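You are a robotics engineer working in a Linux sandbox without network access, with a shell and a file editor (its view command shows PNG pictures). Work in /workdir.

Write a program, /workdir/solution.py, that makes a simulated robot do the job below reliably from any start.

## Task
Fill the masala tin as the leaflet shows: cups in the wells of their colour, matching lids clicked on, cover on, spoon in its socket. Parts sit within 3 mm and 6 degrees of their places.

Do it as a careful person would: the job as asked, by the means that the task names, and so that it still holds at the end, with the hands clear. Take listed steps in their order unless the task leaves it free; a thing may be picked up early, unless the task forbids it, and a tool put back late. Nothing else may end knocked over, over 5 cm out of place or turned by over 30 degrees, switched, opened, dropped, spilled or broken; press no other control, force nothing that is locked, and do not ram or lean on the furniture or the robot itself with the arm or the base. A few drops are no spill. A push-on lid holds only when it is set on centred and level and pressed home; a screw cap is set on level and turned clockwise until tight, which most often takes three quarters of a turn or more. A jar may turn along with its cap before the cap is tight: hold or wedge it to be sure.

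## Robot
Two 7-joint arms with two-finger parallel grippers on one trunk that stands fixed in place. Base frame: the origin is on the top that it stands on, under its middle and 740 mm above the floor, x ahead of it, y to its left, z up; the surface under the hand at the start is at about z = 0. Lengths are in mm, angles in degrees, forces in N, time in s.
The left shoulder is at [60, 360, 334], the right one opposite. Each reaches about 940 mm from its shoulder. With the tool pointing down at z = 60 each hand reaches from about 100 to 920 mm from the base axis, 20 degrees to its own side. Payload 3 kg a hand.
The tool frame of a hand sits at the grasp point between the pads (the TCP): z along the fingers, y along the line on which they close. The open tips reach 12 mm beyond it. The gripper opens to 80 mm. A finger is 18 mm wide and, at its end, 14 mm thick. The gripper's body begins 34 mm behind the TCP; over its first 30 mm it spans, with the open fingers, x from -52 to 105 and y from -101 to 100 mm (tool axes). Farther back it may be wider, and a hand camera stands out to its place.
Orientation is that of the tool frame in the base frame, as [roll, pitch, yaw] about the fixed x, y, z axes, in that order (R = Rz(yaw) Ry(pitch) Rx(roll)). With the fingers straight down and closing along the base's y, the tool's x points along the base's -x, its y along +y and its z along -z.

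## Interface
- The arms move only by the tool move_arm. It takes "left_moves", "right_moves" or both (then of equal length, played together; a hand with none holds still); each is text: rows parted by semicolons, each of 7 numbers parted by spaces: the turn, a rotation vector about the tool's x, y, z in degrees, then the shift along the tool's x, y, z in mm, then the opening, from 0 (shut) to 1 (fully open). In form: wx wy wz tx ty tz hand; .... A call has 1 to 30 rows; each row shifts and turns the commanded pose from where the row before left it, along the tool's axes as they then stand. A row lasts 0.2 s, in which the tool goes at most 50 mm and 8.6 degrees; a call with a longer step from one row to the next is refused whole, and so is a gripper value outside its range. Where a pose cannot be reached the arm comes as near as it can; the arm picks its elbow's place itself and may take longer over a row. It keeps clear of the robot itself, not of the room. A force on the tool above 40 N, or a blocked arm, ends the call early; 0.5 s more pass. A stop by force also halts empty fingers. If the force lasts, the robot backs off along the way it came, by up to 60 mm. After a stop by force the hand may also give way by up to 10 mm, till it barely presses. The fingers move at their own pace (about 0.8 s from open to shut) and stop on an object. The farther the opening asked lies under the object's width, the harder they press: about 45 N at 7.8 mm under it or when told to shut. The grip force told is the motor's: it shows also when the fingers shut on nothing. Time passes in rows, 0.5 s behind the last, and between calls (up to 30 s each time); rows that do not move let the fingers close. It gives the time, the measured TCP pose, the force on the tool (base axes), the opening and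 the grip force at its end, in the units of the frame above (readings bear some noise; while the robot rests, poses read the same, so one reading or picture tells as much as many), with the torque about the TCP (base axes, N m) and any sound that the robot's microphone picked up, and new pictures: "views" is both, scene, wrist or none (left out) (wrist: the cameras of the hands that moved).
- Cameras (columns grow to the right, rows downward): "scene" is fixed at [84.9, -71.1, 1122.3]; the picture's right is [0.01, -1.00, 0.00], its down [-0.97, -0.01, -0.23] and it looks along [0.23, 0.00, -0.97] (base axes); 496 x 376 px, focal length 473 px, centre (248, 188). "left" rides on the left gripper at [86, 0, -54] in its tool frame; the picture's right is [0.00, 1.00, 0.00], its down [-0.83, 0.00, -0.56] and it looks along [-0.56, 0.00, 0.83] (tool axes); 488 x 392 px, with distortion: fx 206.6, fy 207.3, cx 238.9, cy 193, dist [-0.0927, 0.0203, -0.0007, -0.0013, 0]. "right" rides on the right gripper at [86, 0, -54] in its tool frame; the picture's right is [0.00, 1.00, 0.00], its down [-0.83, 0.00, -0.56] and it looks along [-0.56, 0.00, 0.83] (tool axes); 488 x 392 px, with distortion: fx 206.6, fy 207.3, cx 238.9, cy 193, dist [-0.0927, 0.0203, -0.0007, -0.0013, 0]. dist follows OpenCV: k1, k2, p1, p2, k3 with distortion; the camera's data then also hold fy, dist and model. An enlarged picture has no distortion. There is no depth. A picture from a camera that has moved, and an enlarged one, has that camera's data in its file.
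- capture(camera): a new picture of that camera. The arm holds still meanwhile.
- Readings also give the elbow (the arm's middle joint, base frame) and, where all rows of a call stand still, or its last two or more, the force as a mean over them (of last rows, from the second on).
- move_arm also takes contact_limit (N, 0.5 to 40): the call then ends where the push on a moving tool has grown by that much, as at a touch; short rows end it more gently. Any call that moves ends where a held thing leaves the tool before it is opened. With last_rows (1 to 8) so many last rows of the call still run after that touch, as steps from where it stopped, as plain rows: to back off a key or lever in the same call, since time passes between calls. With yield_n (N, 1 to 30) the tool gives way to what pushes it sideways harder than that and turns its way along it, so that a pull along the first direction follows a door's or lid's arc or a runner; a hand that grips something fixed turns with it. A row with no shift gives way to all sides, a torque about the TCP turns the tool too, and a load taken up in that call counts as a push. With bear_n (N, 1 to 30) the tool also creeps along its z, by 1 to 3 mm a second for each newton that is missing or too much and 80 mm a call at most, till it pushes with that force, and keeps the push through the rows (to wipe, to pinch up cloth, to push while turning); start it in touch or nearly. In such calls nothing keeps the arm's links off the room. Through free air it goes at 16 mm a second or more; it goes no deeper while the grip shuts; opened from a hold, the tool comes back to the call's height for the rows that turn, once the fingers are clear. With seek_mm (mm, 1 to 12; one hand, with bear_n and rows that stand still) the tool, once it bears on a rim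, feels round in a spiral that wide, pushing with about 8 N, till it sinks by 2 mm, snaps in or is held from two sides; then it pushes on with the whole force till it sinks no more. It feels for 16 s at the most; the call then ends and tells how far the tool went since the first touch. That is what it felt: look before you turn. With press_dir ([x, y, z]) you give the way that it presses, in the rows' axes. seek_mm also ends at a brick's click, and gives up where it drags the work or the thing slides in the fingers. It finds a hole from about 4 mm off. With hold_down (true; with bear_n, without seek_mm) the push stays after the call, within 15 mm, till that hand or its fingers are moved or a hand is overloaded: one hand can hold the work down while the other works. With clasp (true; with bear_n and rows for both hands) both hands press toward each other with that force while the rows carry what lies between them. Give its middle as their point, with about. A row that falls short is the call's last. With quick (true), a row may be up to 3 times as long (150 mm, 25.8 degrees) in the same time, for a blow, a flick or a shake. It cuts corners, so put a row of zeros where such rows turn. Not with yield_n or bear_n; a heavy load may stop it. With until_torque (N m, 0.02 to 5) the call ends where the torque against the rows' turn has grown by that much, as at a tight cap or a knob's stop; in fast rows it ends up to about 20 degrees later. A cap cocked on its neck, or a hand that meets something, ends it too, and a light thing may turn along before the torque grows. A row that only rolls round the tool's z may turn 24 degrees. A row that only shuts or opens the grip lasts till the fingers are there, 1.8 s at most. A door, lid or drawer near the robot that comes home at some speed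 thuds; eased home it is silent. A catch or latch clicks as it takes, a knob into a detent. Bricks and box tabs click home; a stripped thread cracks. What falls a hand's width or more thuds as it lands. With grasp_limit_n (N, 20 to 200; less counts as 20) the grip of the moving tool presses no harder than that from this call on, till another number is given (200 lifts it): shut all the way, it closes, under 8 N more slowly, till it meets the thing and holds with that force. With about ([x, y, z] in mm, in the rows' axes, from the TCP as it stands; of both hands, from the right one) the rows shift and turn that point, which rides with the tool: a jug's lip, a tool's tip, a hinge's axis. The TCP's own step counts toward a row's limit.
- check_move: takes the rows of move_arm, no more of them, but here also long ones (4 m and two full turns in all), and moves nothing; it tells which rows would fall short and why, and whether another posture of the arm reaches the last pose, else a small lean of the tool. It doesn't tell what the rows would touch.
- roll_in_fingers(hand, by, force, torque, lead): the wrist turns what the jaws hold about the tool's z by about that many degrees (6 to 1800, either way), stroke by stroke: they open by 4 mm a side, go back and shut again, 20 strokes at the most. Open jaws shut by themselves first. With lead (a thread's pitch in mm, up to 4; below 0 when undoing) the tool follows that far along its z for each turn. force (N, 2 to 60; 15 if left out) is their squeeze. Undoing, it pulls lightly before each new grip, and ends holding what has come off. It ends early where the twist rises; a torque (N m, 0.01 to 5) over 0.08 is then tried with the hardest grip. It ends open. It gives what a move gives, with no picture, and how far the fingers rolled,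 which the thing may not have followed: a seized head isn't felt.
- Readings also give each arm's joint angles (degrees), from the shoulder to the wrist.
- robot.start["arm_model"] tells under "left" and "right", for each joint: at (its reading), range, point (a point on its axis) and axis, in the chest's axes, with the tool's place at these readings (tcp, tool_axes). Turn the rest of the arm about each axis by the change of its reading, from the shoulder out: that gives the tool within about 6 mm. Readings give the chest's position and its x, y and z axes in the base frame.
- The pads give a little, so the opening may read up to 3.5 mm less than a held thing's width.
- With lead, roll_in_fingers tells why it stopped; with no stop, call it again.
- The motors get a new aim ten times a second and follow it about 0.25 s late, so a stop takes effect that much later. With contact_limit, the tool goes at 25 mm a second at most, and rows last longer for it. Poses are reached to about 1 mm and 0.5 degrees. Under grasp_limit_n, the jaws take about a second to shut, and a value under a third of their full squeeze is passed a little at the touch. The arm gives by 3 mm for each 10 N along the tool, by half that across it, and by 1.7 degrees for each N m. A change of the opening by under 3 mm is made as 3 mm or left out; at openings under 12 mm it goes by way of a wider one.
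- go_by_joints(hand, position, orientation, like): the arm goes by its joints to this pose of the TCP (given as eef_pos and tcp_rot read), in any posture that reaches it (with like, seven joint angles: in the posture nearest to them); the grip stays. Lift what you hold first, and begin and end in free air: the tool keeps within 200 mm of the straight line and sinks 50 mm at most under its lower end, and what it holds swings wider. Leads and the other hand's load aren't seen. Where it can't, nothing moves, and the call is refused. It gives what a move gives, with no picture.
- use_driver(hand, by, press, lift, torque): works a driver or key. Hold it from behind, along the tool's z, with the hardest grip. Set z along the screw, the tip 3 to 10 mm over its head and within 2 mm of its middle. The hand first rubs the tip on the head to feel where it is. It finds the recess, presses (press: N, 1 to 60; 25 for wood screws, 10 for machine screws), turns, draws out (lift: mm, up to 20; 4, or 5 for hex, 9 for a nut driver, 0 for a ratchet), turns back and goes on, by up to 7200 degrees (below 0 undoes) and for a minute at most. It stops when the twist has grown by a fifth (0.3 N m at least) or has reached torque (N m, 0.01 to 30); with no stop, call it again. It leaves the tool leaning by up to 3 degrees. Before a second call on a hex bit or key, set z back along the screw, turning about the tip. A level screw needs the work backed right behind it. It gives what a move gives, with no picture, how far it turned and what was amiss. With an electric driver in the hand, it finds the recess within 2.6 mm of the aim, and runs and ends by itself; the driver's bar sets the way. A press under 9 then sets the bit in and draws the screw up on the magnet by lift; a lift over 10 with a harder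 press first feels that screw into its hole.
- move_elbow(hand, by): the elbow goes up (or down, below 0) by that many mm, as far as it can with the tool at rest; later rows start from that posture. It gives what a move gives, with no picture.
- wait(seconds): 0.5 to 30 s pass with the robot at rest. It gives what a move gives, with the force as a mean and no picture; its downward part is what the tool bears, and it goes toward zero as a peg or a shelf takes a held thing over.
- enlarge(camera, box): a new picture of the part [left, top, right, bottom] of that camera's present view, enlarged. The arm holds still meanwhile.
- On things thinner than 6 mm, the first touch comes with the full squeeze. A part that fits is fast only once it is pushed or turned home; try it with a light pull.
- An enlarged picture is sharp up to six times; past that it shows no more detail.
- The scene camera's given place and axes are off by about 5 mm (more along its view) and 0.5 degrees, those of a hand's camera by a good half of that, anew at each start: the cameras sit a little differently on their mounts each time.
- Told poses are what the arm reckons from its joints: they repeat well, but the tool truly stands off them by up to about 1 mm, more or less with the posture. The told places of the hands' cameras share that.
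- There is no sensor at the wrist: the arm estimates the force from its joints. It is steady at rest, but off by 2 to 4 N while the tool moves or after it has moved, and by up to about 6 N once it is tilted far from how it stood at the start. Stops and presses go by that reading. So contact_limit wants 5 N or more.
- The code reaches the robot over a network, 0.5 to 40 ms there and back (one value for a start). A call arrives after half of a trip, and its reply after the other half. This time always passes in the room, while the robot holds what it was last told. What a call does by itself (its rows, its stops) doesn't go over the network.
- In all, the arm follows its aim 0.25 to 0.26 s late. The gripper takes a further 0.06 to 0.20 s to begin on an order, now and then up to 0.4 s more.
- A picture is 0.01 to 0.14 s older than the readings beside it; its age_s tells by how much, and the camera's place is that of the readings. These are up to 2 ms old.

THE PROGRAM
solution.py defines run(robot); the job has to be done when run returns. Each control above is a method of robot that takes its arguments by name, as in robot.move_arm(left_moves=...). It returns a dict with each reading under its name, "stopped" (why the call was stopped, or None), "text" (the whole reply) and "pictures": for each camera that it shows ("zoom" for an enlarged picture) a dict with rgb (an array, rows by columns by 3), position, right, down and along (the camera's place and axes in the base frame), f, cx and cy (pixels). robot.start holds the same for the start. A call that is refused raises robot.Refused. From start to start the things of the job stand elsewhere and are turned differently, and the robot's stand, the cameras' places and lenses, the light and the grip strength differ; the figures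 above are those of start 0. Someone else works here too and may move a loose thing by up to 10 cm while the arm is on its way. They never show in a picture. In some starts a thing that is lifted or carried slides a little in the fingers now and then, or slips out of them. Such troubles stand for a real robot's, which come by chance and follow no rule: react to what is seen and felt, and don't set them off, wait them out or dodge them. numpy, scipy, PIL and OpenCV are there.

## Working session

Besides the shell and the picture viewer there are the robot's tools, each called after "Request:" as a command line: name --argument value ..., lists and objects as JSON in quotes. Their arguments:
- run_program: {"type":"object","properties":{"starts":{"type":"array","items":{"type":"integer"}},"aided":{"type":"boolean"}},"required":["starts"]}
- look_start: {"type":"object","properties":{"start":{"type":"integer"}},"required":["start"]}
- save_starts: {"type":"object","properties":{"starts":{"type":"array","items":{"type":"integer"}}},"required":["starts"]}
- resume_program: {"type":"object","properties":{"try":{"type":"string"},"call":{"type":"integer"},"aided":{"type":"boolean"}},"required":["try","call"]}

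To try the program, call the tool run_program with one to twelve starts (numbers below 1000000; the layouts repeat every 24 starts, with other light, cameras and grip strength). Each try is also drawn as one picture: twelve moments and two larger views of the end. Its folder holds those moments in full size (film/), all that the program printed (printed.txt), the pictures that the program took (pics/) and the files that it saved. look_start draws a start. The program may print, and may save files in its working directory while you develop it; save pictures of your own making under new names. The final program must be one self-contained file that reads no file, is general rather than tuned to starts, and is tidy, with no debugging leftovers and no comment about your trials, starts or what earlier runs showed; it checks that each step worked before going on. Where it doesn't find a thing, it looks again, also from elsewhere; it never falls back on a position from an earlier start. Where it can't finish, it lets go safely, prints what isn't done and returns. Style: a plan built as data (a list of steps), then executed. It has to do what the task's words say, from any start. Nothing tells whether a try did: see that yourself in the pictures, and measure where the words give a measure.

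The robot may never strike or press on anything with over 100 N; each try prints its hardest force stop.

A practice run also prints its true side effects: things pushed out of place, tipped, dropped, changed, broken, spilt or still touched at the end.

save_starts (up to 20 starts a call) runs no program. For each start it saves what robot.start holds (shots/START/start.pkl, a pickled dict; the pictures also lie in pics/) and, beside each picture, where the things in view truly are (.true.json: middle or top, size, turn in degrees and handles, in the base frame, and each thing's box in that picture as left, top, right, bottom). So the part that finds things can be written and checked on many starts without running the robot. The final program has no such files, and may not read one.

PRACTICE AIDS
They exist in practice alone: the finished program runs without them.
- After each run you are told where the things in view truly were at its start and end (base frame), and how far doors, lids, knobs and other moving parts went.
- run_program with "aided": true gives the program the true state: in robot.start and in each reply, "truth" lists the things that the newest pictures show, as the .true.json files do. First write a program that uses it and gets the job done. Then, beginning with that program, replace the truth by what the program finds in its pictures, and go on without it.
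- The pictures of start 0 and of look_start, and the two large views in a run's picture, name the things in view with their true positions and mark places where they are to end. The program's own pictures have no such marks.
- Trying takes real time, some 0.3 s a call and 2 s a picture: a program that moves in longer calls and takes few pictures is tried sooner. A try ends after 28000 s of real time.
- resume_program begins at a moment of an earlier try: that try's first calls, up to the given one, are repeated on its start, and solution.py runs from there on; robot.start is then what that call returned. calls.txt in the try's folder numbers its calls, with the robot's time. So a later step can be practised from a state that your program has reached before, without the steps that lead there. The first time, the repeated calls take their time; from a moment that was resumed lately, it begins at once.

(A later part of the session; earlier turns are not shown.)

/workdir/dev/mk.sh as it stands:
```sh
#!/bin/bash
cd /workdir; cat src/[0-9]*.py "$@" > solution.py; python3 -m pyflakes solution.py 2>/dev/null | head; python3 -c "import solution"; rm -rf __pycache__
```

View /workdir/runs/035_start125/film.png

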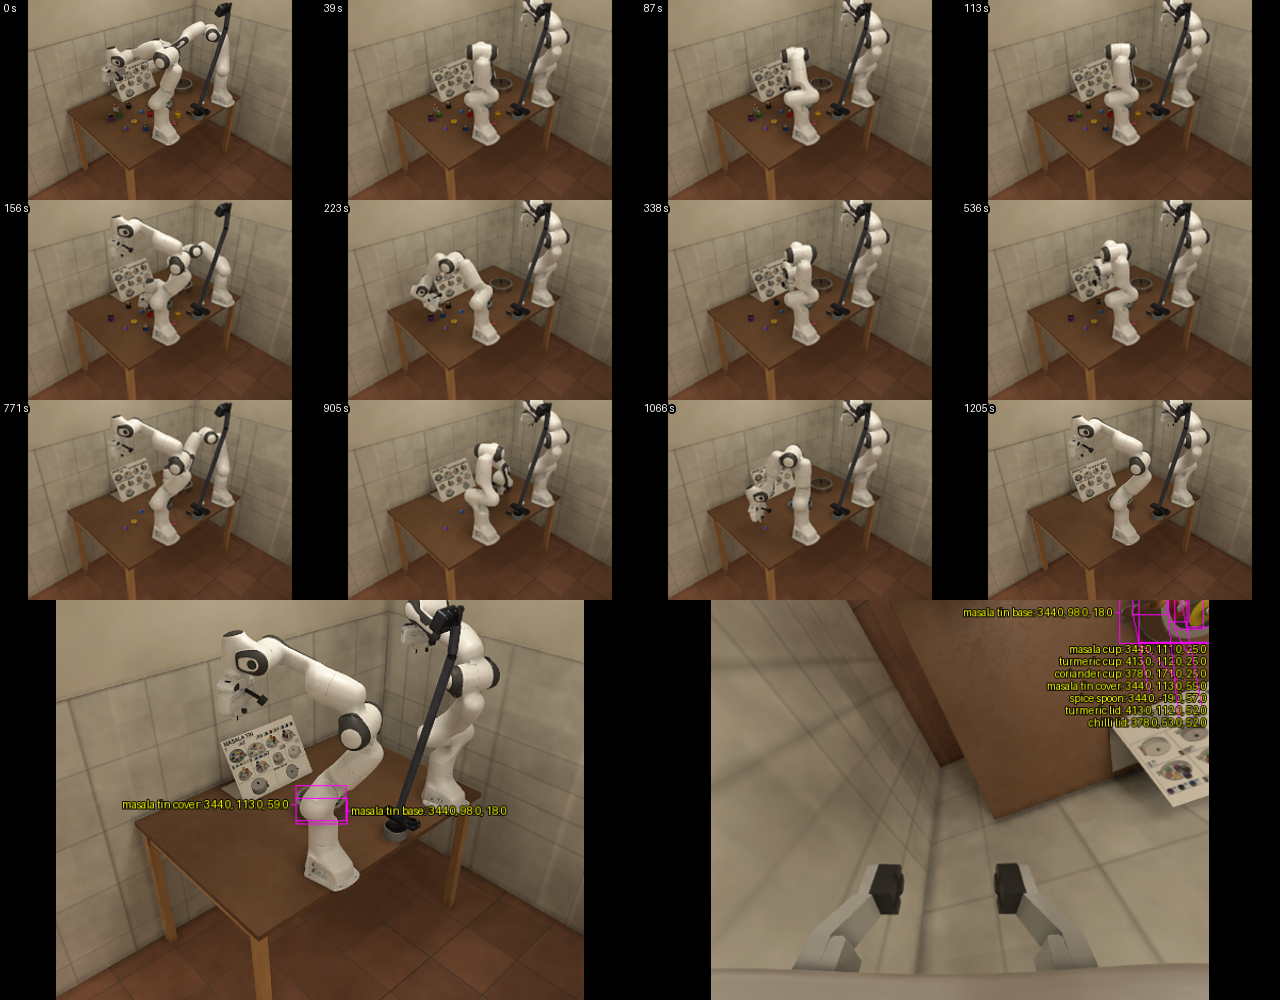

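```bash
cd /workdir; ls runs/035_start121/pics | tail -8; ls runs/035_start121/pics | wc -l; cat dev/dbg.py; cat dev/lg.sh
```

```text
673_left.json
673_left.png
674_zoom.json
674_zoom.png
677_left.json
677_left.png
678_zoom.json
678_zoom.png
308


# ==== debug wrapper
import pickle, time, traceback
def log(*a):
    s=' '.join(str(np.round(x,1).tolist()).replace(', ',',') if isinstance(x,np.ndarray) else (f'{x:.2f}' if isinstance(x,(float,np.floating)) else str(x)) for x in a)
    open('log.txt','a').write(s+'\n')
def extra(r): return [l for l in r['text'].split('\n') if not l.startswith(('t:','left_','right_','chest','left joints','right joints','pictures','stops so far'))]
TRUTH={}; SEEN=[]; JOB=[]; NPIC=[0]; T0=[0]
NAME={'masala tin base':'tin','masala tin cover':'cover','spice spoon':'spoon'}
def true_place(n):
    t=TRUTH.get(n)
    if t is None or n not in SEEN: return None
    c=np.array(t['centre'][:2])
    if n=='tin': return np.r_[c-14.5*unit(t['yaw']),0,t['yaw'],0]
    return np.r_[c,t['foot_top_z'][0],t['yaw'],t['tilt']]
def err(t):
    p=true_place(t.name)
    if p is None or t.place is None: return '?'
    q=t.place[:3].copy()
    if t.kind=='spoon': q=q+thing_axes(t.place)@(12.5,0,0); return f"{np.round(q-TRUTH['spoon']['centre'],1)} tilt {p[4]} yaw {p[3]}"
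    return f'{np.round(q-p[:3],1)} tilt {p[4]:.0f}'
_call=Arm.call
def call(self,control,**k):
    try: r=_call(self,control,**k)
    except Refusal as e: log('   refused' if control=='go_by_joints' else '##  REFUSED',control,str(e)[-40:],np.array(k.get('position',0))); raise
    T0[0]=r.get('t',T0[0])
    if 'truth' in r and r.get('pictures'):
        t=r['truth']; t=t['things'] if isinstance(t,dict) else t
        TRUTH.update({NAME.get(x['name'],x['name']):x for x in t}); SEEN[:]=[NAME.get(x['name'],x['name']) for x in t]
    if control in('move_arm','go_by_joints'):
        log('     ',self.side[0],control[:4],r['t'],self.measured,'F',self.force,'w',self.width,{a:b for a,b in k.items() if a in('contact_limit','bear_n','seek_mm')} or '',extra(r) or '')
    if control=='check_move' and 'every row is in reach' not in r['text']: log('## check',r['text'][:300].replace('\n',' | '))
    if control in('capture','enlarge'): self.pic=list(r['pictures'].values())[0]
    return r
Arm.call=call
_look=Eyes.look
def look(self,arm,box=None):
    v=_look(self,arm,box); q=dict(arm.pic); q['rgb']=cv2.imencode('.png',q['rgb'])[1]; b=self.bench
    with open('d.pkl','ab') as f: pickle.dump(dict(n=NPIC[0],t=T0[0],tag=STEP[0],zoom=box is not None,side=arm.side,pose=arm.measured,axes=arm.axes,width=arm.width,joints=[a.joints for a in self.arms],pic=q,spheres=v.spheres,cast=v.cast,mounts=[a.mount for a in self.arms],truth=dict(TRUTH),seen=list(SEEN),held=arm.held and arm.held.name,hold=arm.hold and (arm.hold.offset,arm.hold.turn,arm.hold.lean),things={n:(None if t.place is None else t.place.copy(),t.home,t.lost) for n,t in b.things.items()},wells=b.wells,leaflet=(b.leaflet.foot,b.leaflet.along,b.leaflet.half)),f)
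    log('      pic',NPIC[0]); NPIC[0]+=1
    return v
Eyes.look=look
STEP=['']
def wrapm(cls,name,after=None,before=None):
    f=getattr(cls,name)
    def g(self,*a,**k):
        pre=before(self,*a) if before else None
        t0=time.process_time(); r=f(self,*a,**k)
        if after: after(self,r,pre,time.process_time()-t0,*a)
        return r
    setattr(cls,name,g)
LAST=[]
_refine=Sight.refine
def refine(self,spread): r=_refine(self,spread); LAST.append(self); del LAST[:-3]; return r
Sight.refine=refine
wrapm(Eyes,'find',lambda s,r,pre,dt,*a: log('#  find',r,f'{dt:.0f}s',[f'{t.name}:'+('LOST' if t.lost else f'{t.place[:3].round()} {err(t)}' if len(pre)<4 else err(t)[:-7]) for t in pre]),lambda s,*a:s.bench.lost())
wrapm(Eyes,'calibrate',lambda s,r,pre,dt,v: log('#  calib',len(v),[a.mount.round(1).tolist() for a in s.arms],s.bench.tin.place,err(s.bench.tin)))
wrapm(Eyes,'read_wells',lambda s,r,pre,dt,v: log('#  wells',s.bench.tin.place,true_place('tin'),{k:int(round(bearing(w))) for k,w in s.bench.wells.items()},s.bench.leaflet))
wrapm(Eyes,'confirm',lambda s,r,pre,dt,v,t,*a: log('   ' if r else '## ','confirm',t.name,r,LAST[-1].score,LAST[-1].misfit(t),'by',(LAST[-1].place-pre)[:4],'err',err(t)),lambda s,v,t,*a:t.place.copy())
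wrapm(Eyes,'in_hand',lambda s,r,pre,dt,v,arm: log("## SLID" if r or abs(arm.held.place-pre)[[2,4]].max()>3 else "   ","in hand",r,[round(x.score,2) for x in LAST[-3:]],(arm.held.place-pre),'err',err(arm.held)),lambda s,v,arm:arm.held.place.copy())
wrapm(Eyes,'find_fallen',lambda s,r,pre,dt,v,t: log('## fallen',t.name,r,len(v),f'{dt:.0f}s',t.place,'true',TRUTH.get(t.name) and (TRUTH[t.name]['centre'],TRUTH[t.name]['foot_top_z'],TRUTH[t.name]['tilt'],t.name in SEEN)))
wrapm(Job,'take',None,lambda s,t,tr: log('#  take',t.name,tr.arm.side,t.place,'lean',tr.hold.lean,'turn',tr.hold.turn,'h',tr.heading,'merit',tr.merit,'to',tr.way[-1]))
for _n in ('lower_in','stand_in'): wrapm(Job,_n,lambda s,r,pre,dt,arm,goal: log('#  lower',r,'dz',(arm.measured-goal)[2],'dxy',(arm.measured-goal)[:2],'snap',arm.snapped))
wrapm(Job,'is_home',lambda s,r,pre,dt,v,t: log('#  ' if r else '## ','is_home',t.name,r,LAST[-1].score,(LAST[-1].place-t.place)[:2],'err',err(t)))
for _n in ('homeward','aside','is_handy','put_away'): wrapm(Planner,_n,lambda s,r,pre,dt,*a,_n=_n: dt>6 and log('   plan',_n,f'{dt:.0f}s',r is not None))
_attempt=attempt
def attempt(job,title,step,*a):
    STEP[0]=title; log('# STEP',title,T0[0]); JOB[:]=[job]
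    return _attempt(job,title,step,*a)
_print=print
def print(*a): log('## PRINT',T0[0],*a); _print(*a)
_run=run
def run(robot):
    try: _run(robot)
    except Exception: log('## CRASH',traceback.format_exc()); raise
    log('# END',T0[0],[f'{t.name}:{err(t)}' for t in JOB[0].bench.things.values() if t.kind in('spoon','cover','tin')])
#!/bin/bash
# short log of runs
for d in /workdir/runs/$1*; do echo "=== $d"; grep -v '^      ' $d/log.txt | grep -v -e '^#  find' -e '^#  calib' -e '^#  wells' | cut -c1-${2:-190}; done
```

```bash
cd /workdir; cat > dev/endpics.py <<'E'
import sys,glob,cv2,numpy as np,os
tiles=[]
for d in sorted(glob.glob(f'/workdir/runs/{sys.argv[1]}_start*')):
    p=[f for f in sorted(glob.glob(d+'/pics/*.png'),key=lambda f:int(os.path.basename(f).split('_')[0])) if 'zoom' not in f and 'scene' not in f]
    im=cv2.imread(p[-1]); im=np.clip(im*(120/im.mean()),0,255).astype(np.uint8)
    im=cv2.resize(im[20:330,50:440],(390,310))
    cv2.putText(im,d.split('start')[-1],(5,20),0,0.7,(255,255,255),2); tiles.append(im)
while len(tiles)%4: tiles.append(tiles[0]*0)
cv2.imwrite('/workdir/v/end.png',np.vstack([np.hstack(tiles[i:i+4]) for i in range(0,len(tiles),4)]))
E
python3 dev/endpics.py 035; cp solution.py dev/solution_035.py; dev/mk.sh dev/dbg.py
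```

```text
(no output)
```

View /workdir/v/end.png

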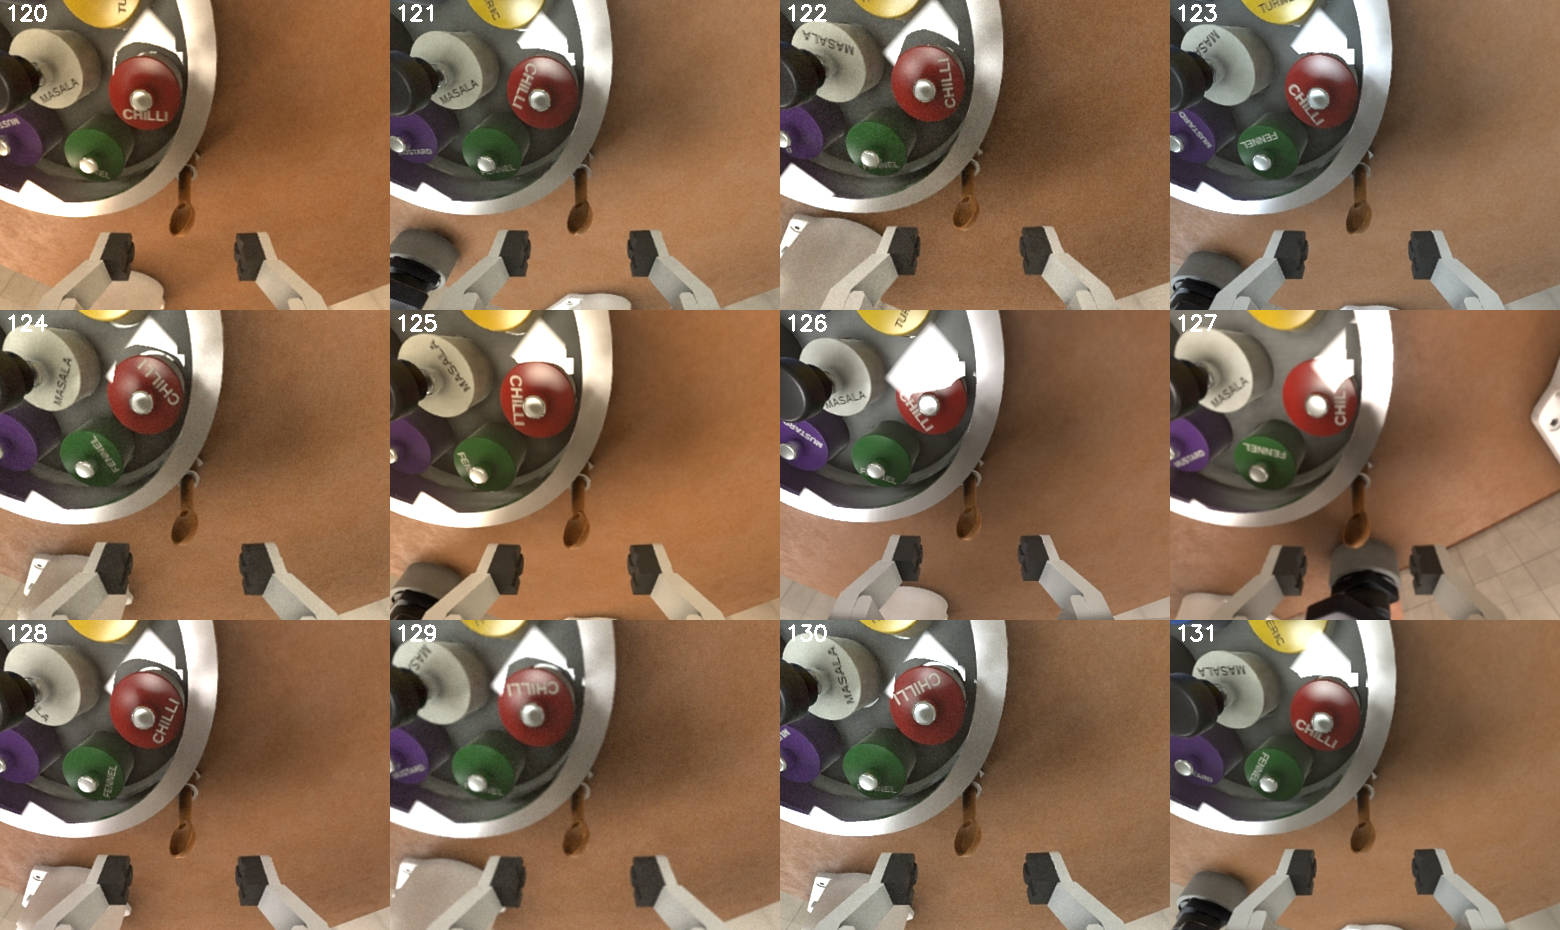

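Request:
run_program --starts '[121,123,124,126,130,131]' --aided true

```text
start 121: the program ran to its end; ended at 853 s after 618 calls; force stops 0; side effects: none; picture: runs/036_start121/film.png
truly, at the start (base frame, mm): masala tin base middle [304.0, 63.0, 18.0], turned -90.0 degrees; masala cup middle [48.0, 190.0, 21.0], turned 140.0 degrees; turmeric cup middle [241.0, 424.0, 21.0], turned 65.0 degrees; chilli cup middle [233.0, 539.0, 21.0], turned -100.0 degrees; fennel cup middle [263.0, 249.0, 21.0], turned -133.0 degrees; mustard cup middle [509.0, 172.0, 21.0], turned 92.0 degrees; cumin cup middle [500.0, 257.0, 21.0], turned -143.0 degrees; coriander cup middle [409.0, 357.0, 21.0], turned -103.0 degrees; masala tin cover middle [404.0, -199.0, 43.0], turned -92.0 degrees; spice spoon middle [491.0, 57.0, 6.0], turned -161.0 degrees; masala lid middle [99.0, -145.0, 12.0], turned -23.0 degrees; turmeric lid middle [314.0, 334.0, 12.0], turned -114.0 degrees; chilli lid middle [104.0, 37.0, 12.0], turned -43.0 degrees; fennel lid middle [21.0, -194.0, 12.0], turned -4.0 degrees; mustard lid middle [342.0, 529.0, 12.0], turned -58.0 degrees; cumin lid middle [237.0, -292.0, 12.0], turned 38.0 degrees
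truly, at the end (base frame, mm): masala tin base middle [305.0, 63.0, 18.0], turned -90.0 degrees; masala cup middle [304.0, 77.0, 25.0], turned -175.0 degrees; turmeric cup middle [374.0, 77.0, 25.0], turned 125.0 degrees; chilli cup middle [338.0, 19.0, 25.0], turned -115.0 degrees; fennel cup middle [270.0, 17.0, 25.0], turned 166.0 degrees; mustard cup middle [237.0, 78.0, 25.0], turned 136.0 degrees; cumin cup middle [270.0, 137.0, 25.0], turned -114.0 degrees; coriander cup middle [340.0, 136.0, 25.0], turned -163.0 degrees; masala tin cover middle [305.0, 79.0, 59.0], turned -93.0 degrees; spice spoon middle [304.0, -53.0, 57.0], turned -91.0 degrees; masala lid middle [304.0, 77.0, 52.0], turned -24.0 degrees; turmeric lid middle [374.0, 77.0, 52.0], turned -114.0 degrees; chilli lid middle [338.0, 19.0, 52.0], turned -27.0 degrees; fennel lid middle [270.0, 17.0, 52.0], turned -35.0 degrees; mustard lid middle [237.0, 78.0, 52.0], turned -43.0 degrees; cumin lid middle [270.0, 137.0, 52.0], turned 53.0 degrees
cumin lid onto its cup: no room to take the cumin lid that way
The masala tin is filled and closed.

start 123: the program ran to its end; ended at 874 s after 627 calls; force stops 1, the hardest at 53 N; side effects: none; picture: runs/036_start123/film.png
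truly, at the start (base frame, mm): masala tin base middle [350.0, 95.0, 18.0], turned -90.0 degrees; masala cup middle [623.0, 402.0, 21.0], turned -160.0 degrees; turmeric cup middle [436.0, 506.0, 21.0], turned -39.0 degrees; chilli cup middle [293.0, 424.0, 21.0], turned -97.0 degrees; fennel cup middle [298.0, 350.0, 21.0], turned -95.0 degrees; mustard cup middle [198.0, 453.0, 21.0], turned 89.0 degrees; cumin cup middle [509.0, 301.0, 21.0], turned 45.0 degrees; coriander cup middle [539.0, 406.0, 21.0], turned -65.0 degrees; masala tin cover middle [475.0, -179.0, 43.0], turned 5.0 degrees; spice spoon middle [510.0, 118.0, 6.0], turned -156.0 degrees; masala lid middle [119.0, 106.0, 12.0], turned 167.0 degrees; turmeric lid middle [398.0, 334.0, 12.0], turned -29.0 degrees; chilli lid middle [169.0, 255.0, 12.0], turned -132.0 degrees; fennel lid middle [197.0, -236.0, 12.0], turned 151.0 degrees; mustard lid middle [351.0, 496.0, 12.0], turned 83.0 degrees; cumin lid middle [221.0, -134.0, 12.0], turned 65.0 degrees
truly, at the end (base frame, mm): masala tin base middle [350.0, 95.0, 18.0], turned -90.0 degrees; masala cup middle [351.0, 110.0, 25.0], turned -159.0 degrees; turmeric cup middle [419.0, 109.0, 25.0], turned 6.0 degrees; chilli cup middle [385.0, 50.0, 25.0], turned -127.0 degrees; fennel cup middle [316.0, 51.0, 25.0], turned -110.0 degrees; mustard cup middle [282.0, 111.0, 25.0], turned 134.0 degrees; cumin cup middle [316.0, 168.0, 25.0], turned 45.0 degrees; coriander cup middle [385.0, 171.0, 25.0], turned -125.0 degrees; masala tin cover middle [351.0, 111.0, 59.0], turned 5.0 degrees; spice spoon middle [351.0, -22.0, 57.0], turned -90.0 degrees; masala lid middle [351.0, 110.0, 52.0], turned -179.0 degrees; turmeric lid middle [419.0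, 109.0, 52.0], turned -29.0 degrees; chilli lid middle [385.0, 50.0, 52.0], turned -101.0 degrees; fennel lid middle [316.0, 51.0, 52.0], turned 151.0 degrees; mustard lid middle [282.0, 111.0, 52.0], turned 83.0 degrees; cumin lid middle [316.0, 168.0, 52.0], turned 66.0 degrees
masala cup into its well: the left arm was held up: stopped (left hand): the force on the tool passed its limit at 53 N (the readings are from after the stop); the commanded pose is now the measured one
chilli lid onto its cup: no clear way for the right arm
chilli lid onto its cup: no clear way for the right arm
chilli lid onto its cup: no clear way for the right arm
masala lid onto its cup: the right arm refused: 34 is not a number from 1 to 30
masala lid onto its cup: not where it was: masala lid
The masala tin is filled and closed.

start 124: the program ran to its end; ended at 733 s after 528 calls; force stops 0; side effects: none; picture: runs/036_start124/film.png
truly, at the start (base frame, mm): masala tin base middle [350.0, -204.0, 18.0], turned -90.0 degrees; masala cup middle [437.0, 122.0, 21.0], turned 1.0 degrees; turmeric cup middle [498.0, 42.0, 21.0], turned 102.0 degrees; chilli cup middle [605.0, 217.0, 21.0], turned -16.0 degrees; fennel cup middle [127.0, -2.0, 21.0], turned 116.0 degrees; mustard cup middle [259.0, 7.0, 21.0], turned -3.0 degrees; cumin cup middle [400.0, 25.0, 21.0], turned 146.0 degrees; coriander cup middle [225.0, 149.0, 21.0], turned 11.0 degrees; masala tin cover middle [443.0, -527.0, 43.0], turned 89.0 degrees; spice spoon middle [517.0, -196.0, 6.0], turned -166.0 degrees; masala lid middle [202.0, -443.0, 12.0], turned -77.0 degrees; turmeric lid middle [485.0, 227.0, 12.0], turned 40.0 degrees; chilli lid middle [328.0, 263.0, 12.0],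 turned 86.0 degrees; fennel lid middle [202.0, -595.0, 12.0], turned -35.0 degrees; mustard lid middle [525.0, -63.0, 12.0], turned -160.0 degrees; cumin lid middle [127.0, -228.0, 12.0], turned -38.0 degrees
truly, at the end (base frame, mm): masala tin base middle [350.0, -205.0, 18.0], turned -90.0 degrees; masala cup middle [351.0, -190.0, 25.0], turned 0.0 degrees; turmeric cup middle [418.0, -190.0, 25.0], turned -169.0 degrees; chilli cup middle [384.0, -249.0, 25.0], turned 0.0 degrees; fennel cup middle [316.0, -249.0, 25.0], turned 56.0 degrees; mustard cup middle [282.0, -190.0, 25.0], turned -78.0 degrees; cumin cup middle [316.0, -129.0, 25.0], turned -169.0 degrees; coriander cup middle [385.0, -132.0, 25.0], turned -34.0 degrees; masala tin cover middle [352.0, -190.0, 59.0], turned 89.0 degrees; spice spoon middle [351.0, -322.0, 57.0], turned -90.0 degrees; masala lid middle [351.0, -190.0, 52.0], turned -62.0 degrees; turmeric lid middle [418.0, -190.0, 52.0], turned 40.0 degrees; chilli lid middle [384.0, -249.0, 52.0], turned 83.0 degrees; fennel lid middle [316.0, -249.0, 52.0], turned -19.0 degrees; mustard lid middle [282.0, -190.0, 52.0], turned -160.0 degrees; cumin lid middle [316.0, -129.0, 52.0], turned -35.0 degrees
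cumin lid onto its cup: the hand met something over the cumin lid
cumin lid onto its cup: the cumin lid slipped
The masala tin is filled and closed.

start 126: the program ran to its end; ended at 804 s after 565 calls; force stops 0; side effects: none; picture: runs/036_start126/film.png
truly, at the start (base frame, mm): masala tin base middle [363.0, -78.0, 18.0], turned -87.0 degrees; masala cup middle [160.0, 102.0, 21.0], turned 137.0 degrees; turmeric cup middle [413.0, 309.0, 21.0], turned 88.0 degrees; chilli cup middle [481.0, 156.0, 21.0], turned 11.0 degrees; fennel cup middle [173.0, -63.0, 21.0], turned 33.0 degrees; mustard cup middle [600.0, 175.0, 21.0], turned -115.0 degrees; cumin cup middle [396.0, 125.0, 21.0], turned -8.0 degrees; coriander cup middle [374.0, 234.0, 21.0], turned -85.0 degrees; masala tin cover middle [443.0, -353.0, 43.0], turned -96.0 degrees; spice spoon middle [540.0, -138.0, 6.0], turned 180.0 degrees; masala lid middle [200.0, -284.0, 12.0], turned -37.0 degrees; turmeric lid middle [344.0, 387.0, 12.0], turned 9.0 degrees; chilli lid middle [168.0, 244.0, 12.0], turned -89.0 degrees; fennel lid middle [205.0, -407.0, 12.0], turned -51.0 degrees; mustard lid middle [541.0, 52.0, 12.0], turned 91.0 degrees; cumin lid middle [148.0, -151.0, 12.0], turned 91.0 degrees
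truly, at the end (base frame, mm): masala tin base middle [363.0, -78.0, 18.0], turned -87.0 degrees; masala cup middle [363.0, -62.0, 25.0], turned 140.0 degrees; turmeric cup middle [431.0, -60.0, 25.0], turned 166.0 degrees; chilli cup middle [400.0, -122.0, 25.0], turned 15.0 degrees; fennel cup middle [331.0, -126.0, 25.0], turned 35.0 degrees; mustard cup middle [295.0, -67.0, 25.0], turned -53.0 degrees; cumin cup middle [326.0, -7.0, 25.0], turned 26.0 degrees; coriander cup middle [394.0, -3.0, 25.0], turned -113.0 degrees; masala tin cover middle [364.0, -64.0, 59.0], turned -93.0 degrees; spice spoon middle [370.0, -195.0, 57.0], turned -87.0 degrees; masala lid middle [363.0, -62.0, 52.0], turned -35.0 degrees; turmeric lid middle [431.0, -60.0, 52.0], turned 11.0 degrees; chilli lid middle [400.0, -122.0, 52.0], turned -70.0 degrees; fennel lid middle [331.0, -126.0, 52.0], turned -93.0 degrees; mustard lid middle [295.0, -67.0, 52.0], turned 94.0 degrees; cumin lid middle [326.0, -7.0, 52.0], turned 93.0 degrees
coriander cup into its well: not where it was: coriander cup
chilli lid onto its cup: the chilli lid isn't where it was
The masala tin is filled and closed.

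start 130: the program ran to its end; ended at 780 s after 551 calls; force stops 0; side effects: none; picture: runs/036_start130/film.png
truly, at the start (base frame, mm): masala tin base middle [367.0, -202.0, 18.0], turned -91.0 degrees; masala cup middle [459.0, 0.0, 21.0], turned 149.0 degrees; turmeric cup middle [174.0, -149.0, 21.0], turned -90.0 degrees; chilli cup middle [301.0, -12.0, 21.0], turned 154.0 degrees; fennel cup middle [135.0, 81.0, 21.0], turned 10.0 degrees; mustard cup middle [450.0, 109.0, 21.0], turned -158.0 degrees; cumin cup middle [338.0, 78.0, 21.0], turned -62.0 degrees; coriander cup middle [249.0, 130.0, 21.0], turned 19.0 degrees; masala tin cover middle [465.0, -556.0, 43.0], turned -94.0 degrees; spice spoon middle [526.0, -131.0, 6.0], turned -145.0 degrees; masala lid middle [152.0, -534.0, 12.0], turned 94.0 degrees; turmeric lid middle [437.0, 230.0, 12.0], turned -114.0 degrees; chilli lid middle [122.0, -248.0, 12.0], turned 173.0 degrees; fennel lid middle [219.0, -637.0, 12.0], turned -51.0 degrees; mustard lid middle [225.0, 218.0, 12.0], turned 159.0 degrees; cumin lid middle [417.0, -387.0, 12.0], turned 4.0 degrees
truly, at the end (base frame, mm): masala tin base middle [367.0, -203.0, 18.0], turned -91.0 degrees; masala cup middle [367.0, -189.0, 25.0], turned 148.0 degrees; turmeric cup middle [436.0, -190.0, 25.0], turned -137.0 degrees; chilli cup middle [402.0, -248.0, 25.0], turned -179.0 degrees; fennel cup middle [332.0, -248.0, 25.0], turned 24.0 degrees; mustard cup middle [298.0, -185.0, 25.0], turned -84.0 degrees; cumin cup middle [334.0, -127.0, 25.0], turned -17.0 degrees; coriander cup middle [402.0, -129.0, 25.0], turned -24.0 degrees; masala tin cover middle [369.0, -188.0, 59.0], turned -95.0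 degrees; spice spoon middle [364.0, -319.0, 57.0], turned -92.0 degrees; masala lid middle [367.0, -189.0, 52.0], turned 78.0 degrees; turmeric lid middle [436.0, -190.0, 52.0], turned -116.0 degrees; chilli lid middle [402.0, -248.0, 52.0], turned 156.0 degrees; fennel lid middle [332.0, -248.0, 52.0], turned 8.0 degrees; mustard lid middle [298.0, -185.0, 52.0], turned 157.0 degrees; cumin lid middle [334.0, -127.0, 52.0], turned 2.0 degrees
The masala tin is filled and closed.

start 131: the program ran to its end; ended at 792 s after 576 calls; force stops 0; side effects: none; picture: runs/036_start131/film.png
truly, at the start (base frame, mm): masala tin base middle [350.0, 96.0, 18.0], turned -90.0 degrees; masala cup middle [278.0, 292.0, 21.0], turned 15.0 degrees; turmeric cup middle [177.0, -3.0, 21.0], turned 161.0 degrees; chilli cup middle [148.0, 566.0, 21.0], turned -31.0 degrees; fennel cup middle [359.0, 365.0, 21.0], turned 57.0 degrees; mustard cup middle [501.0, 361.0, 21.0], turned 157.0 degrees; cumin cup middle [443.0, 449.0, 21.0], turned 60.0 degrees; coriander cup middle [394.0, 270.0, 21.0], turned -168.0 degrees; masala tin cover middle [492.0, -282.0, 43.0], turned 76.0 degrees; spice spoon middle [506.0, 133.0, 6.0], turned -164.0 degrees; masala lid middle [555.0, -1.0, 12.0], turned 134.0 degrees; turmeric lid middle [541.0, 471.0, 12.0], turned -113.0 degrees; chilli lid middle [419.0, 576.0, 12.0], turned -79.0 degrees; fennel lid middle [270.0, -177.0, 12.0], turned -172.0 degrees; mustard lid middle [568.0, 276.0, 12.0], turned -72.0 degrees; cumin lid middle [142.0, -101.0, 12.0], turned 67.0 degrees
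truly, at the end (base frame, mm): masala tin base middle [350.0, 95.0, 18.0], turned -90.0 degrees; masala cup middle [351.0, 110.0, 25.0], turned -12.0 degrees; turmeric cup middle [418.0, 110.0, 25.0], turned -123.0 degrees; chilli cup middle [384.0, 50.0, 25.0], turned -76.0 degrees; fennel cup middle [316.0, 49.0, 25.0], turned 12.0 degrees; mustard cup middle [280.0, 110.0, 25.0], turned -157.0 degrees; cumin cup middle [315.0, 170.0, 25.0], turned 75.0 degrees; coriander cup middle [385.0, 168.0, 25.0], turned 149.0 degrees; masala tin cover middle [351.0, 112.0, 59.0], turned 75.0 degrees; spice spoon middle [349.0, -23.0, 57.0], turned -91.0 degrees; masala lid middle [351.0, 110.0, 52.0], turned 134.0 degrees; turmeric lid middle [418.0, 110.0, 52.0], turned -113.0 degrees; chilli lid middle [384.0, 50.0, 52.0], turned -79.0 degrees; fennel lid middle [316.0, 49.0, 52.0], turned -172.0 degrees; mustard lid middle [280.0, 110.0, 52.0], turned -72.0 degrees; cumin lid middle [315.0, 170.0, 52.0], turned 68.0 degrees
masala cup into its well: the masala cup isn't where it was
The masala tin is filled and closed.
```

```bash
cd /workdir; L=runs/036_start123/log.txt; n=$(grep -n "53 N" $L | head -1 | cut -d: -f1); sed -n "$((n-28)),$((n+14))p" $L | cut -c1-230; echo ......; n=$(grep -n "REFUSED" $L | head -1 | cut -d: -f1); sed -n "$((n-22)),$((n+40))p" $L | cut -c1-230
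```

```text
#  wells [350.5,109.6,0.0,270.0,0.0] [350.0,109.5,0.0,-90.0,0.0] {'masala': 0, 'fennel': -30, 'chilli': 30, 'turmeric': 90, 'coriander': 150, 'cumin': -150, 'mustard': -90} Leaflet(foot=array([624.,  70.]), along=np.float64(90.0),
#  find None 12s ['cover:[-0.1 -0.6  0. ]', 'spoon:[0.5 2.2 0. ] tilt 90.0 yaw', 'masala cup:[2.4 3.4 0. ]', 'fennel cup:[1.7 1.9 0. ]', 'chilli cup:[-1.   3.6  0. ]', 'turmeric cup:[-2.6  0.9  0. ]', 'coriander cup:[1.3 2.  0. ]'
# STEP lay the spoon ready 60.30
#  take spoon left [509.2,132.6,6.0,276.1,0.0] lean 0 turn 0 h 236.06 merit 44.15 to [530.0,40.0,14.0,270.0,0.0]
      r go_b 83.20 [529.2,-350.5,459.2,435.3,9.9] F [0.0,1.6,-0.9] w 80.10  
      r go_b 85.60 [340.1,-500.7,600.3,335.0,-0.1] F [0.6,0.6,0.5] w 80.10  
      l move 86.70 [340.3,500.2,600.1,384.8,-0.1] F [0.7,0.6,-0.9] w 45.90  
      l go_b 89.70 [509.1,132.1,103.9,236.1,0.1] F [1.7,1.6,1.1] w 45.90  
      pic 14
      pic 15
    confirm spoon True 0.82 0.13 by [-0.9,-1.1,0.0,0.3] err [-0.3  1.1  0. ] tilt 90.0 yaw -156.0
      l move 91.00 [509.4,132.4,104.4,236.2,-0.1] F [1.7,2.2,0.5] w 45.90  
      l move 93.90 [508.3,131.8,44.4,236.2,0.0] F [0.4,0.9,0.6] w 45.90 {'contact_limit': 8.0} 
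      pic 16
    confirm spoon True 0.82 0.16 by [-0.4,-2.0,0.0,0.4] err [-0.6 -0.9  0. ] tilt 90.0 yaw -156.0
      l move 95.80 [508.5,130.2,14.6,236.2,0.0] F [1.2,0.7,2.3] w 45.90 {'contact_limit': 8.0} 
      l move 96.90 [508.6,130.2,14.6,236.2,0.0] F [1.2,0.6,2.3] w 10.40  
      l move 97.80 [508.6,130.2,14.6,236.2,0.0] F [1.3,0.6,2.3] w 20.20  
      l move 98.80 [508.6,130.2,14.5,236.2,0.0] F [1.3,0.6,2.2] w 10.40  
      l move 99.90 [507.8,132.2,78.8,236.2,0.0] F [0.4,0.2,-1.5] w 10.40  
      l move 101.80 [529.7,39.8,78.6,269.6,-0.2] F [-0.2,1.2,-0.6] w 10.40  
      l move 104.50 [530.7,40.2,26.6,270.0,-0.3] F [0.8,0.9,0.2] w 10.40 {'contact_limit': 8.0} 
      l move 106.50 [530.5,40.3,14.4,270.0,-0.3] F [1.6,-0.1,0.8] w 10.40 {'contact_limit': 6} ["stopped in row 6 (left hand): the force on the tool changed by as much as was asked; the commanded pose now lies on the row's line, a
      l move 107.40 [530.5,40.3,14.3,270.0,-0.3] F [1.4,-0.1,0.4] w 19.30  
      l move 108.90 [529.7,40.6,103.5,270.0,-0.3] F [1.0,-0.1,-1.9] w 19.30  
# STEP masala cup into its well 108.90
#  take masala cup left [625.4,405.4,0.0,0.0,0.0] lean 0.00 turn 0.00 h 315.00 merit 50.00 to [350.5,109.6,36.0,315.0,0.0]
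      l move 110.40 [529.9,40.4,103.5,270.0,-0.3] F [1.0,0.0,-1.8] w 59.40  
      l go_b 112.00 [609.4,219.5,106.1,293.2,-0.1] F [0.2,0.5,-0.9] w 59.40  ['stopped (left hand): the force on the tool passed its limit at 53 N (the readings are from after the stop); the commanded pose is now the measured one'
## PRINT 112.00 masala cup into its well: the left arm was held up: stopped (left hand): the force on the tool passed its limit at 53 N (the readings are from after the stop); the commanded pose is now the measured one
#  take masala cup left [625.4,405.4,0.0,0.0,0.0] lean 0.00 turn 0.00 h 15.00 merit 50.00 to [350.5,109.6,36.0,15.0,0.0]
      l go_b 114.70 [625.6,405.3,108.0,375.2,-0.2] F [0.3,0.1,-1.3] w 59.40  
      pic 17
      pic 18
    confirm masala cup True 0.89 0.12 by [-2.6,-4.0,0.0,0.0] err [-0.2 -0.6  0. ] tilt 0
    confirm coriander cup True 0.92 0.06 by [0.3,-2.8,0.0,0.0] err [ 1.6 -0.8  0. ] tilt 0
      l move 115.90 [622.6,402.0,108.1,375.1,0.3] F [1.6,0.7,-0.5] w 59.40  
      l move 118.30 [622.2,401.9,62.2,375.1,0.3] F [1.0,0.0,0.6] w 59.40 {'contact_limit': 8.0} 
      pic 19
    confirm masala cup True 0.85 0.27 by [0.8,-0.5,0.0,0.0] err [ 0.7 -1.1  0. ] tilt 0
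      l move 120.10 [622.9,401.3,32.3,375.1,0.3] F [0.2,-0.1,1.4] w 59.40 {'contact_limit': 8.0} 
      l move 121.60 [622.8,401.3,32.3,374.6,0.3] F [-0.3,-0.2,1.0] w 49.00  
      l move 122.70 [622.3,401.3,98.1,374.6,0.4] F [0.1,0.3,-0.9] w 49.00  
......
      r go_b 518.50 [118.7,106.3,104.2,479.8,0.1] F [0.5,0.6,0.4] w 36.40  
      pic 92
      pic 93
    confirm masala lid True 0.81 0.14 by [0.3,-2.0,0.0,0.0] err [ 0.7 -1.6  0. ] tilt 0
      r move 519.50 [120.7,104.4,104.0,480.1,-0.4] F [0.9,0.7,0.5] w 36.40  
      r move 522.10 [119.9,104.4,53.9,480.2,-0.4] F [0.7,-0.3,1.2] w 36.40 {'contact_limit': 8.0} 
      pic 94
    confirm masala lid True 0.76 0.13 by [-0.2,0.8,0.0,0.0] err [ 0.5 -0.8  0. ] tilt 0
      r move 523.90 [120.4,105.3,23.5,480.2,-0.3] F [-0.2,0.5,1.5] w 36.40 {'contact_limit': 8.0} 
      r move 525.10 [120.4,105.3,23.6,480.2,-0.3] F [-0.2,0.7,1.4] w 13.70  
      r move 526.40 [120.7,104.4,99.7,480.2,-0.3] F [0.7,0.8,-0.8] w 13.70  
      r move 528.10 [351.3,110.5,97.8,479.6,-0.1] F [-0.2,0.6,0.1] w 13.70  
      pic 95
      pic 96
## SLID in hand False [0.76, 0.32, 0.45] [0.6,-2.5,-21.9,0.0,-21.1] err [  1.7  -2.7 -21.7] tilt 0
    confirm tin True 0.69 0.00 by [0.5,0.2,0.0,0.4] err [ 0.9 -0.7  0. ] tilt 0
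      r move 530.30 [343.9,126.2,98.9,479.7,20.6] F [0.7,0.5,-0.2] w 13.70  
      r move 531.30 [343.7,126.2,91.4,479.8,20.5] F [1.1,0.0,-0.7] w 13.70 {'contact_limit': 8.0} 
      r move 532.00 [342.7,125.2,92.5,479.8,21.2] F [0.8,0.2,-1.0] w 13.70  
      r move 533.70 [342.5,124.7,78.7,479.8,21.2] F [1.0,0.1,0.3] w 13.70 {'contact_limit': 8.0} 
      r move 536.20 [342.8,127.3,70.4,479.8,21.0] F [-3.8,-4.4,26.9] w 13.70 {'bear_n': 28} 
      r move 537.60 [342.9,125.1,71.0,479.7,21.1] F [1.2,0.7,3.1] w 13.70 {'bear_n': 2} 
##  REFUSED move_arm refused: 34 is not a number from 1 to 30 0
## PRINT 537.60 masala lid onto its cup: the right arm refused: 34 is not a number from 1 to 30
      r move 539.80 [458.8,292.2,117.0,494.9,20.6] F [-1.6,0.7,-0.6] w 13.70  
      r move 543.00 [458.7,292.4,52.9,494.9,20.7] F [0.5,-0.5,0.6] w 13.70 {'contact_limit': 8.0} 
      r move 544.70 [458.2,292.0,36.0,494.9,20.7] F [0.9,0.3,0.0] w 13.70 {'contact_limit': 6} 
      r move 545.60 [458.2,292.0,35.9,494.9,20.7] F [0.6,0.4,0.3] w 23.50  
      r move 547.00 [458.7,291.5,102.2,494.9,20.7] F [1.2,-0.6,-0.7] w 23.50  
#  take masala lid left [470.5,278.6,0.0,134.7,0.0] lean 0.00 turn 0.00 h 299.66 merit 40.01 to [350.9,109.8,64.0,299.7,0.0]
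      r go_b 550.20 [579.7,-350.8,531.9,386.5,7.6] F [-0.7,-0.2,0.4] w 23.50  
      r go_b 552.00 [340.1,-499.7,600.2,334.9,-0.0] F [-0.4,-0.6,-0.2] w 23.50  
      l move 553.30 [340.3,500.4,599.9,384.8,-0.1] F [-0.1,0.0,-0.4] w 36.40  
      l go_b 556.00 [470.2,277.8,104.2,299.7,-0.1] F [1.0,1.5,0.9] w 36.40  
      pic 97
      pic 98
##  confirm masala lid False 0.14 0.03 by [-6.8,3.0,0.0,0.0] err [ 10.5 -11.4   0. ] tilt 0
## PRINT 556.00 masala lid onto its cup: not where it was: masala lid
      l move 557.50 [470.4,278.1,104.4,299.8,-0.2] F [1.0,1.6,0.8] w 79.80  
      l go_b 559.60 [450.3,278.4,169.9,360.0,0.0] F [0.7,0.2,-1.4] w 79.80  
      pic 99
      l go_b 562.60 [470.7,258.9,170.2,450.2,0.0] F [-0.2,1.4,-1.2] w 79.80  
      pic 100
      l go_b 569.90 [490.5,278.6,169.7,540.2,-0.1] F [0.0,0.3,-0.6] w 79.80  
      pic 101
      l go_b 572.70 [470.6,298.2,169.6,630.1,0.0] F [0.5,-0.6,-0.4] w 79.80  
      pic 102
## fallen masala lid True 4 14s [459.9,290.1,-0.0,0.0,0.0] true ([460.0, 290.0, 12.0], [0.0, 24.0], 0, True)
#  take masala lid left [459.9,290.1,-0.0,0.0,0.0] lean 0.00 turn 0.00 h 0.00 merit 40.00 to [350.9,109.8,64.0,-0.3,0.0]
      l move 588.00 [470.7,298.1,169.7,630.0,0.1] F [0.7,-0.6,-0.4] w 36.10  
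      l go_b 590.90 [459.8,290.5,103.4,720.0,0.2] F [0.7,0.6,-0.1] w 36.10  
      pic 103
      pic 104
    confirm masala lid True 0.82 0.01 by [-0.4,-0.4,0.0,0.0] err [-0.5 -0.3  0. ] tilt 0
      l move 592.20 [459.8,289.6,104.6,719.9,-0.3] F [1.2,0.4,-0.6] w 36.10  
      l move 594.70 [459.8,289.3,54.5,720.0,-0.2] F [-1.4,0.1,0.2] w 36.10 {'contact_limit': 8.0} 
      pic 105
    confirm masala lid True 0.83 0.08 by [0.3,0.1,0.0,0.0] err [-0.2 -0.2  0. ] tilt 0
      l move 596.50 [459.9,289.5,24.8,719.9,-0.2] F [-0.9,-0.2,0.8] w 36.10 {'contact_limit': 8.0} 
      l move 597.70 [459.9,289.5,24.8,719.9,-0.3] F [-0.9,-0.2,0.7] w 13.40  
      l move 599.00 [459.8,289.3,101.0,719.9,-0.3] F [1.3,-0.4,-2.9] w 13.40  
      l move 600.90 [350.8,109.8,100.2,719.9,-0.3] F [0.4,1.5,-1.1] w 13.40  
      pic 106
```

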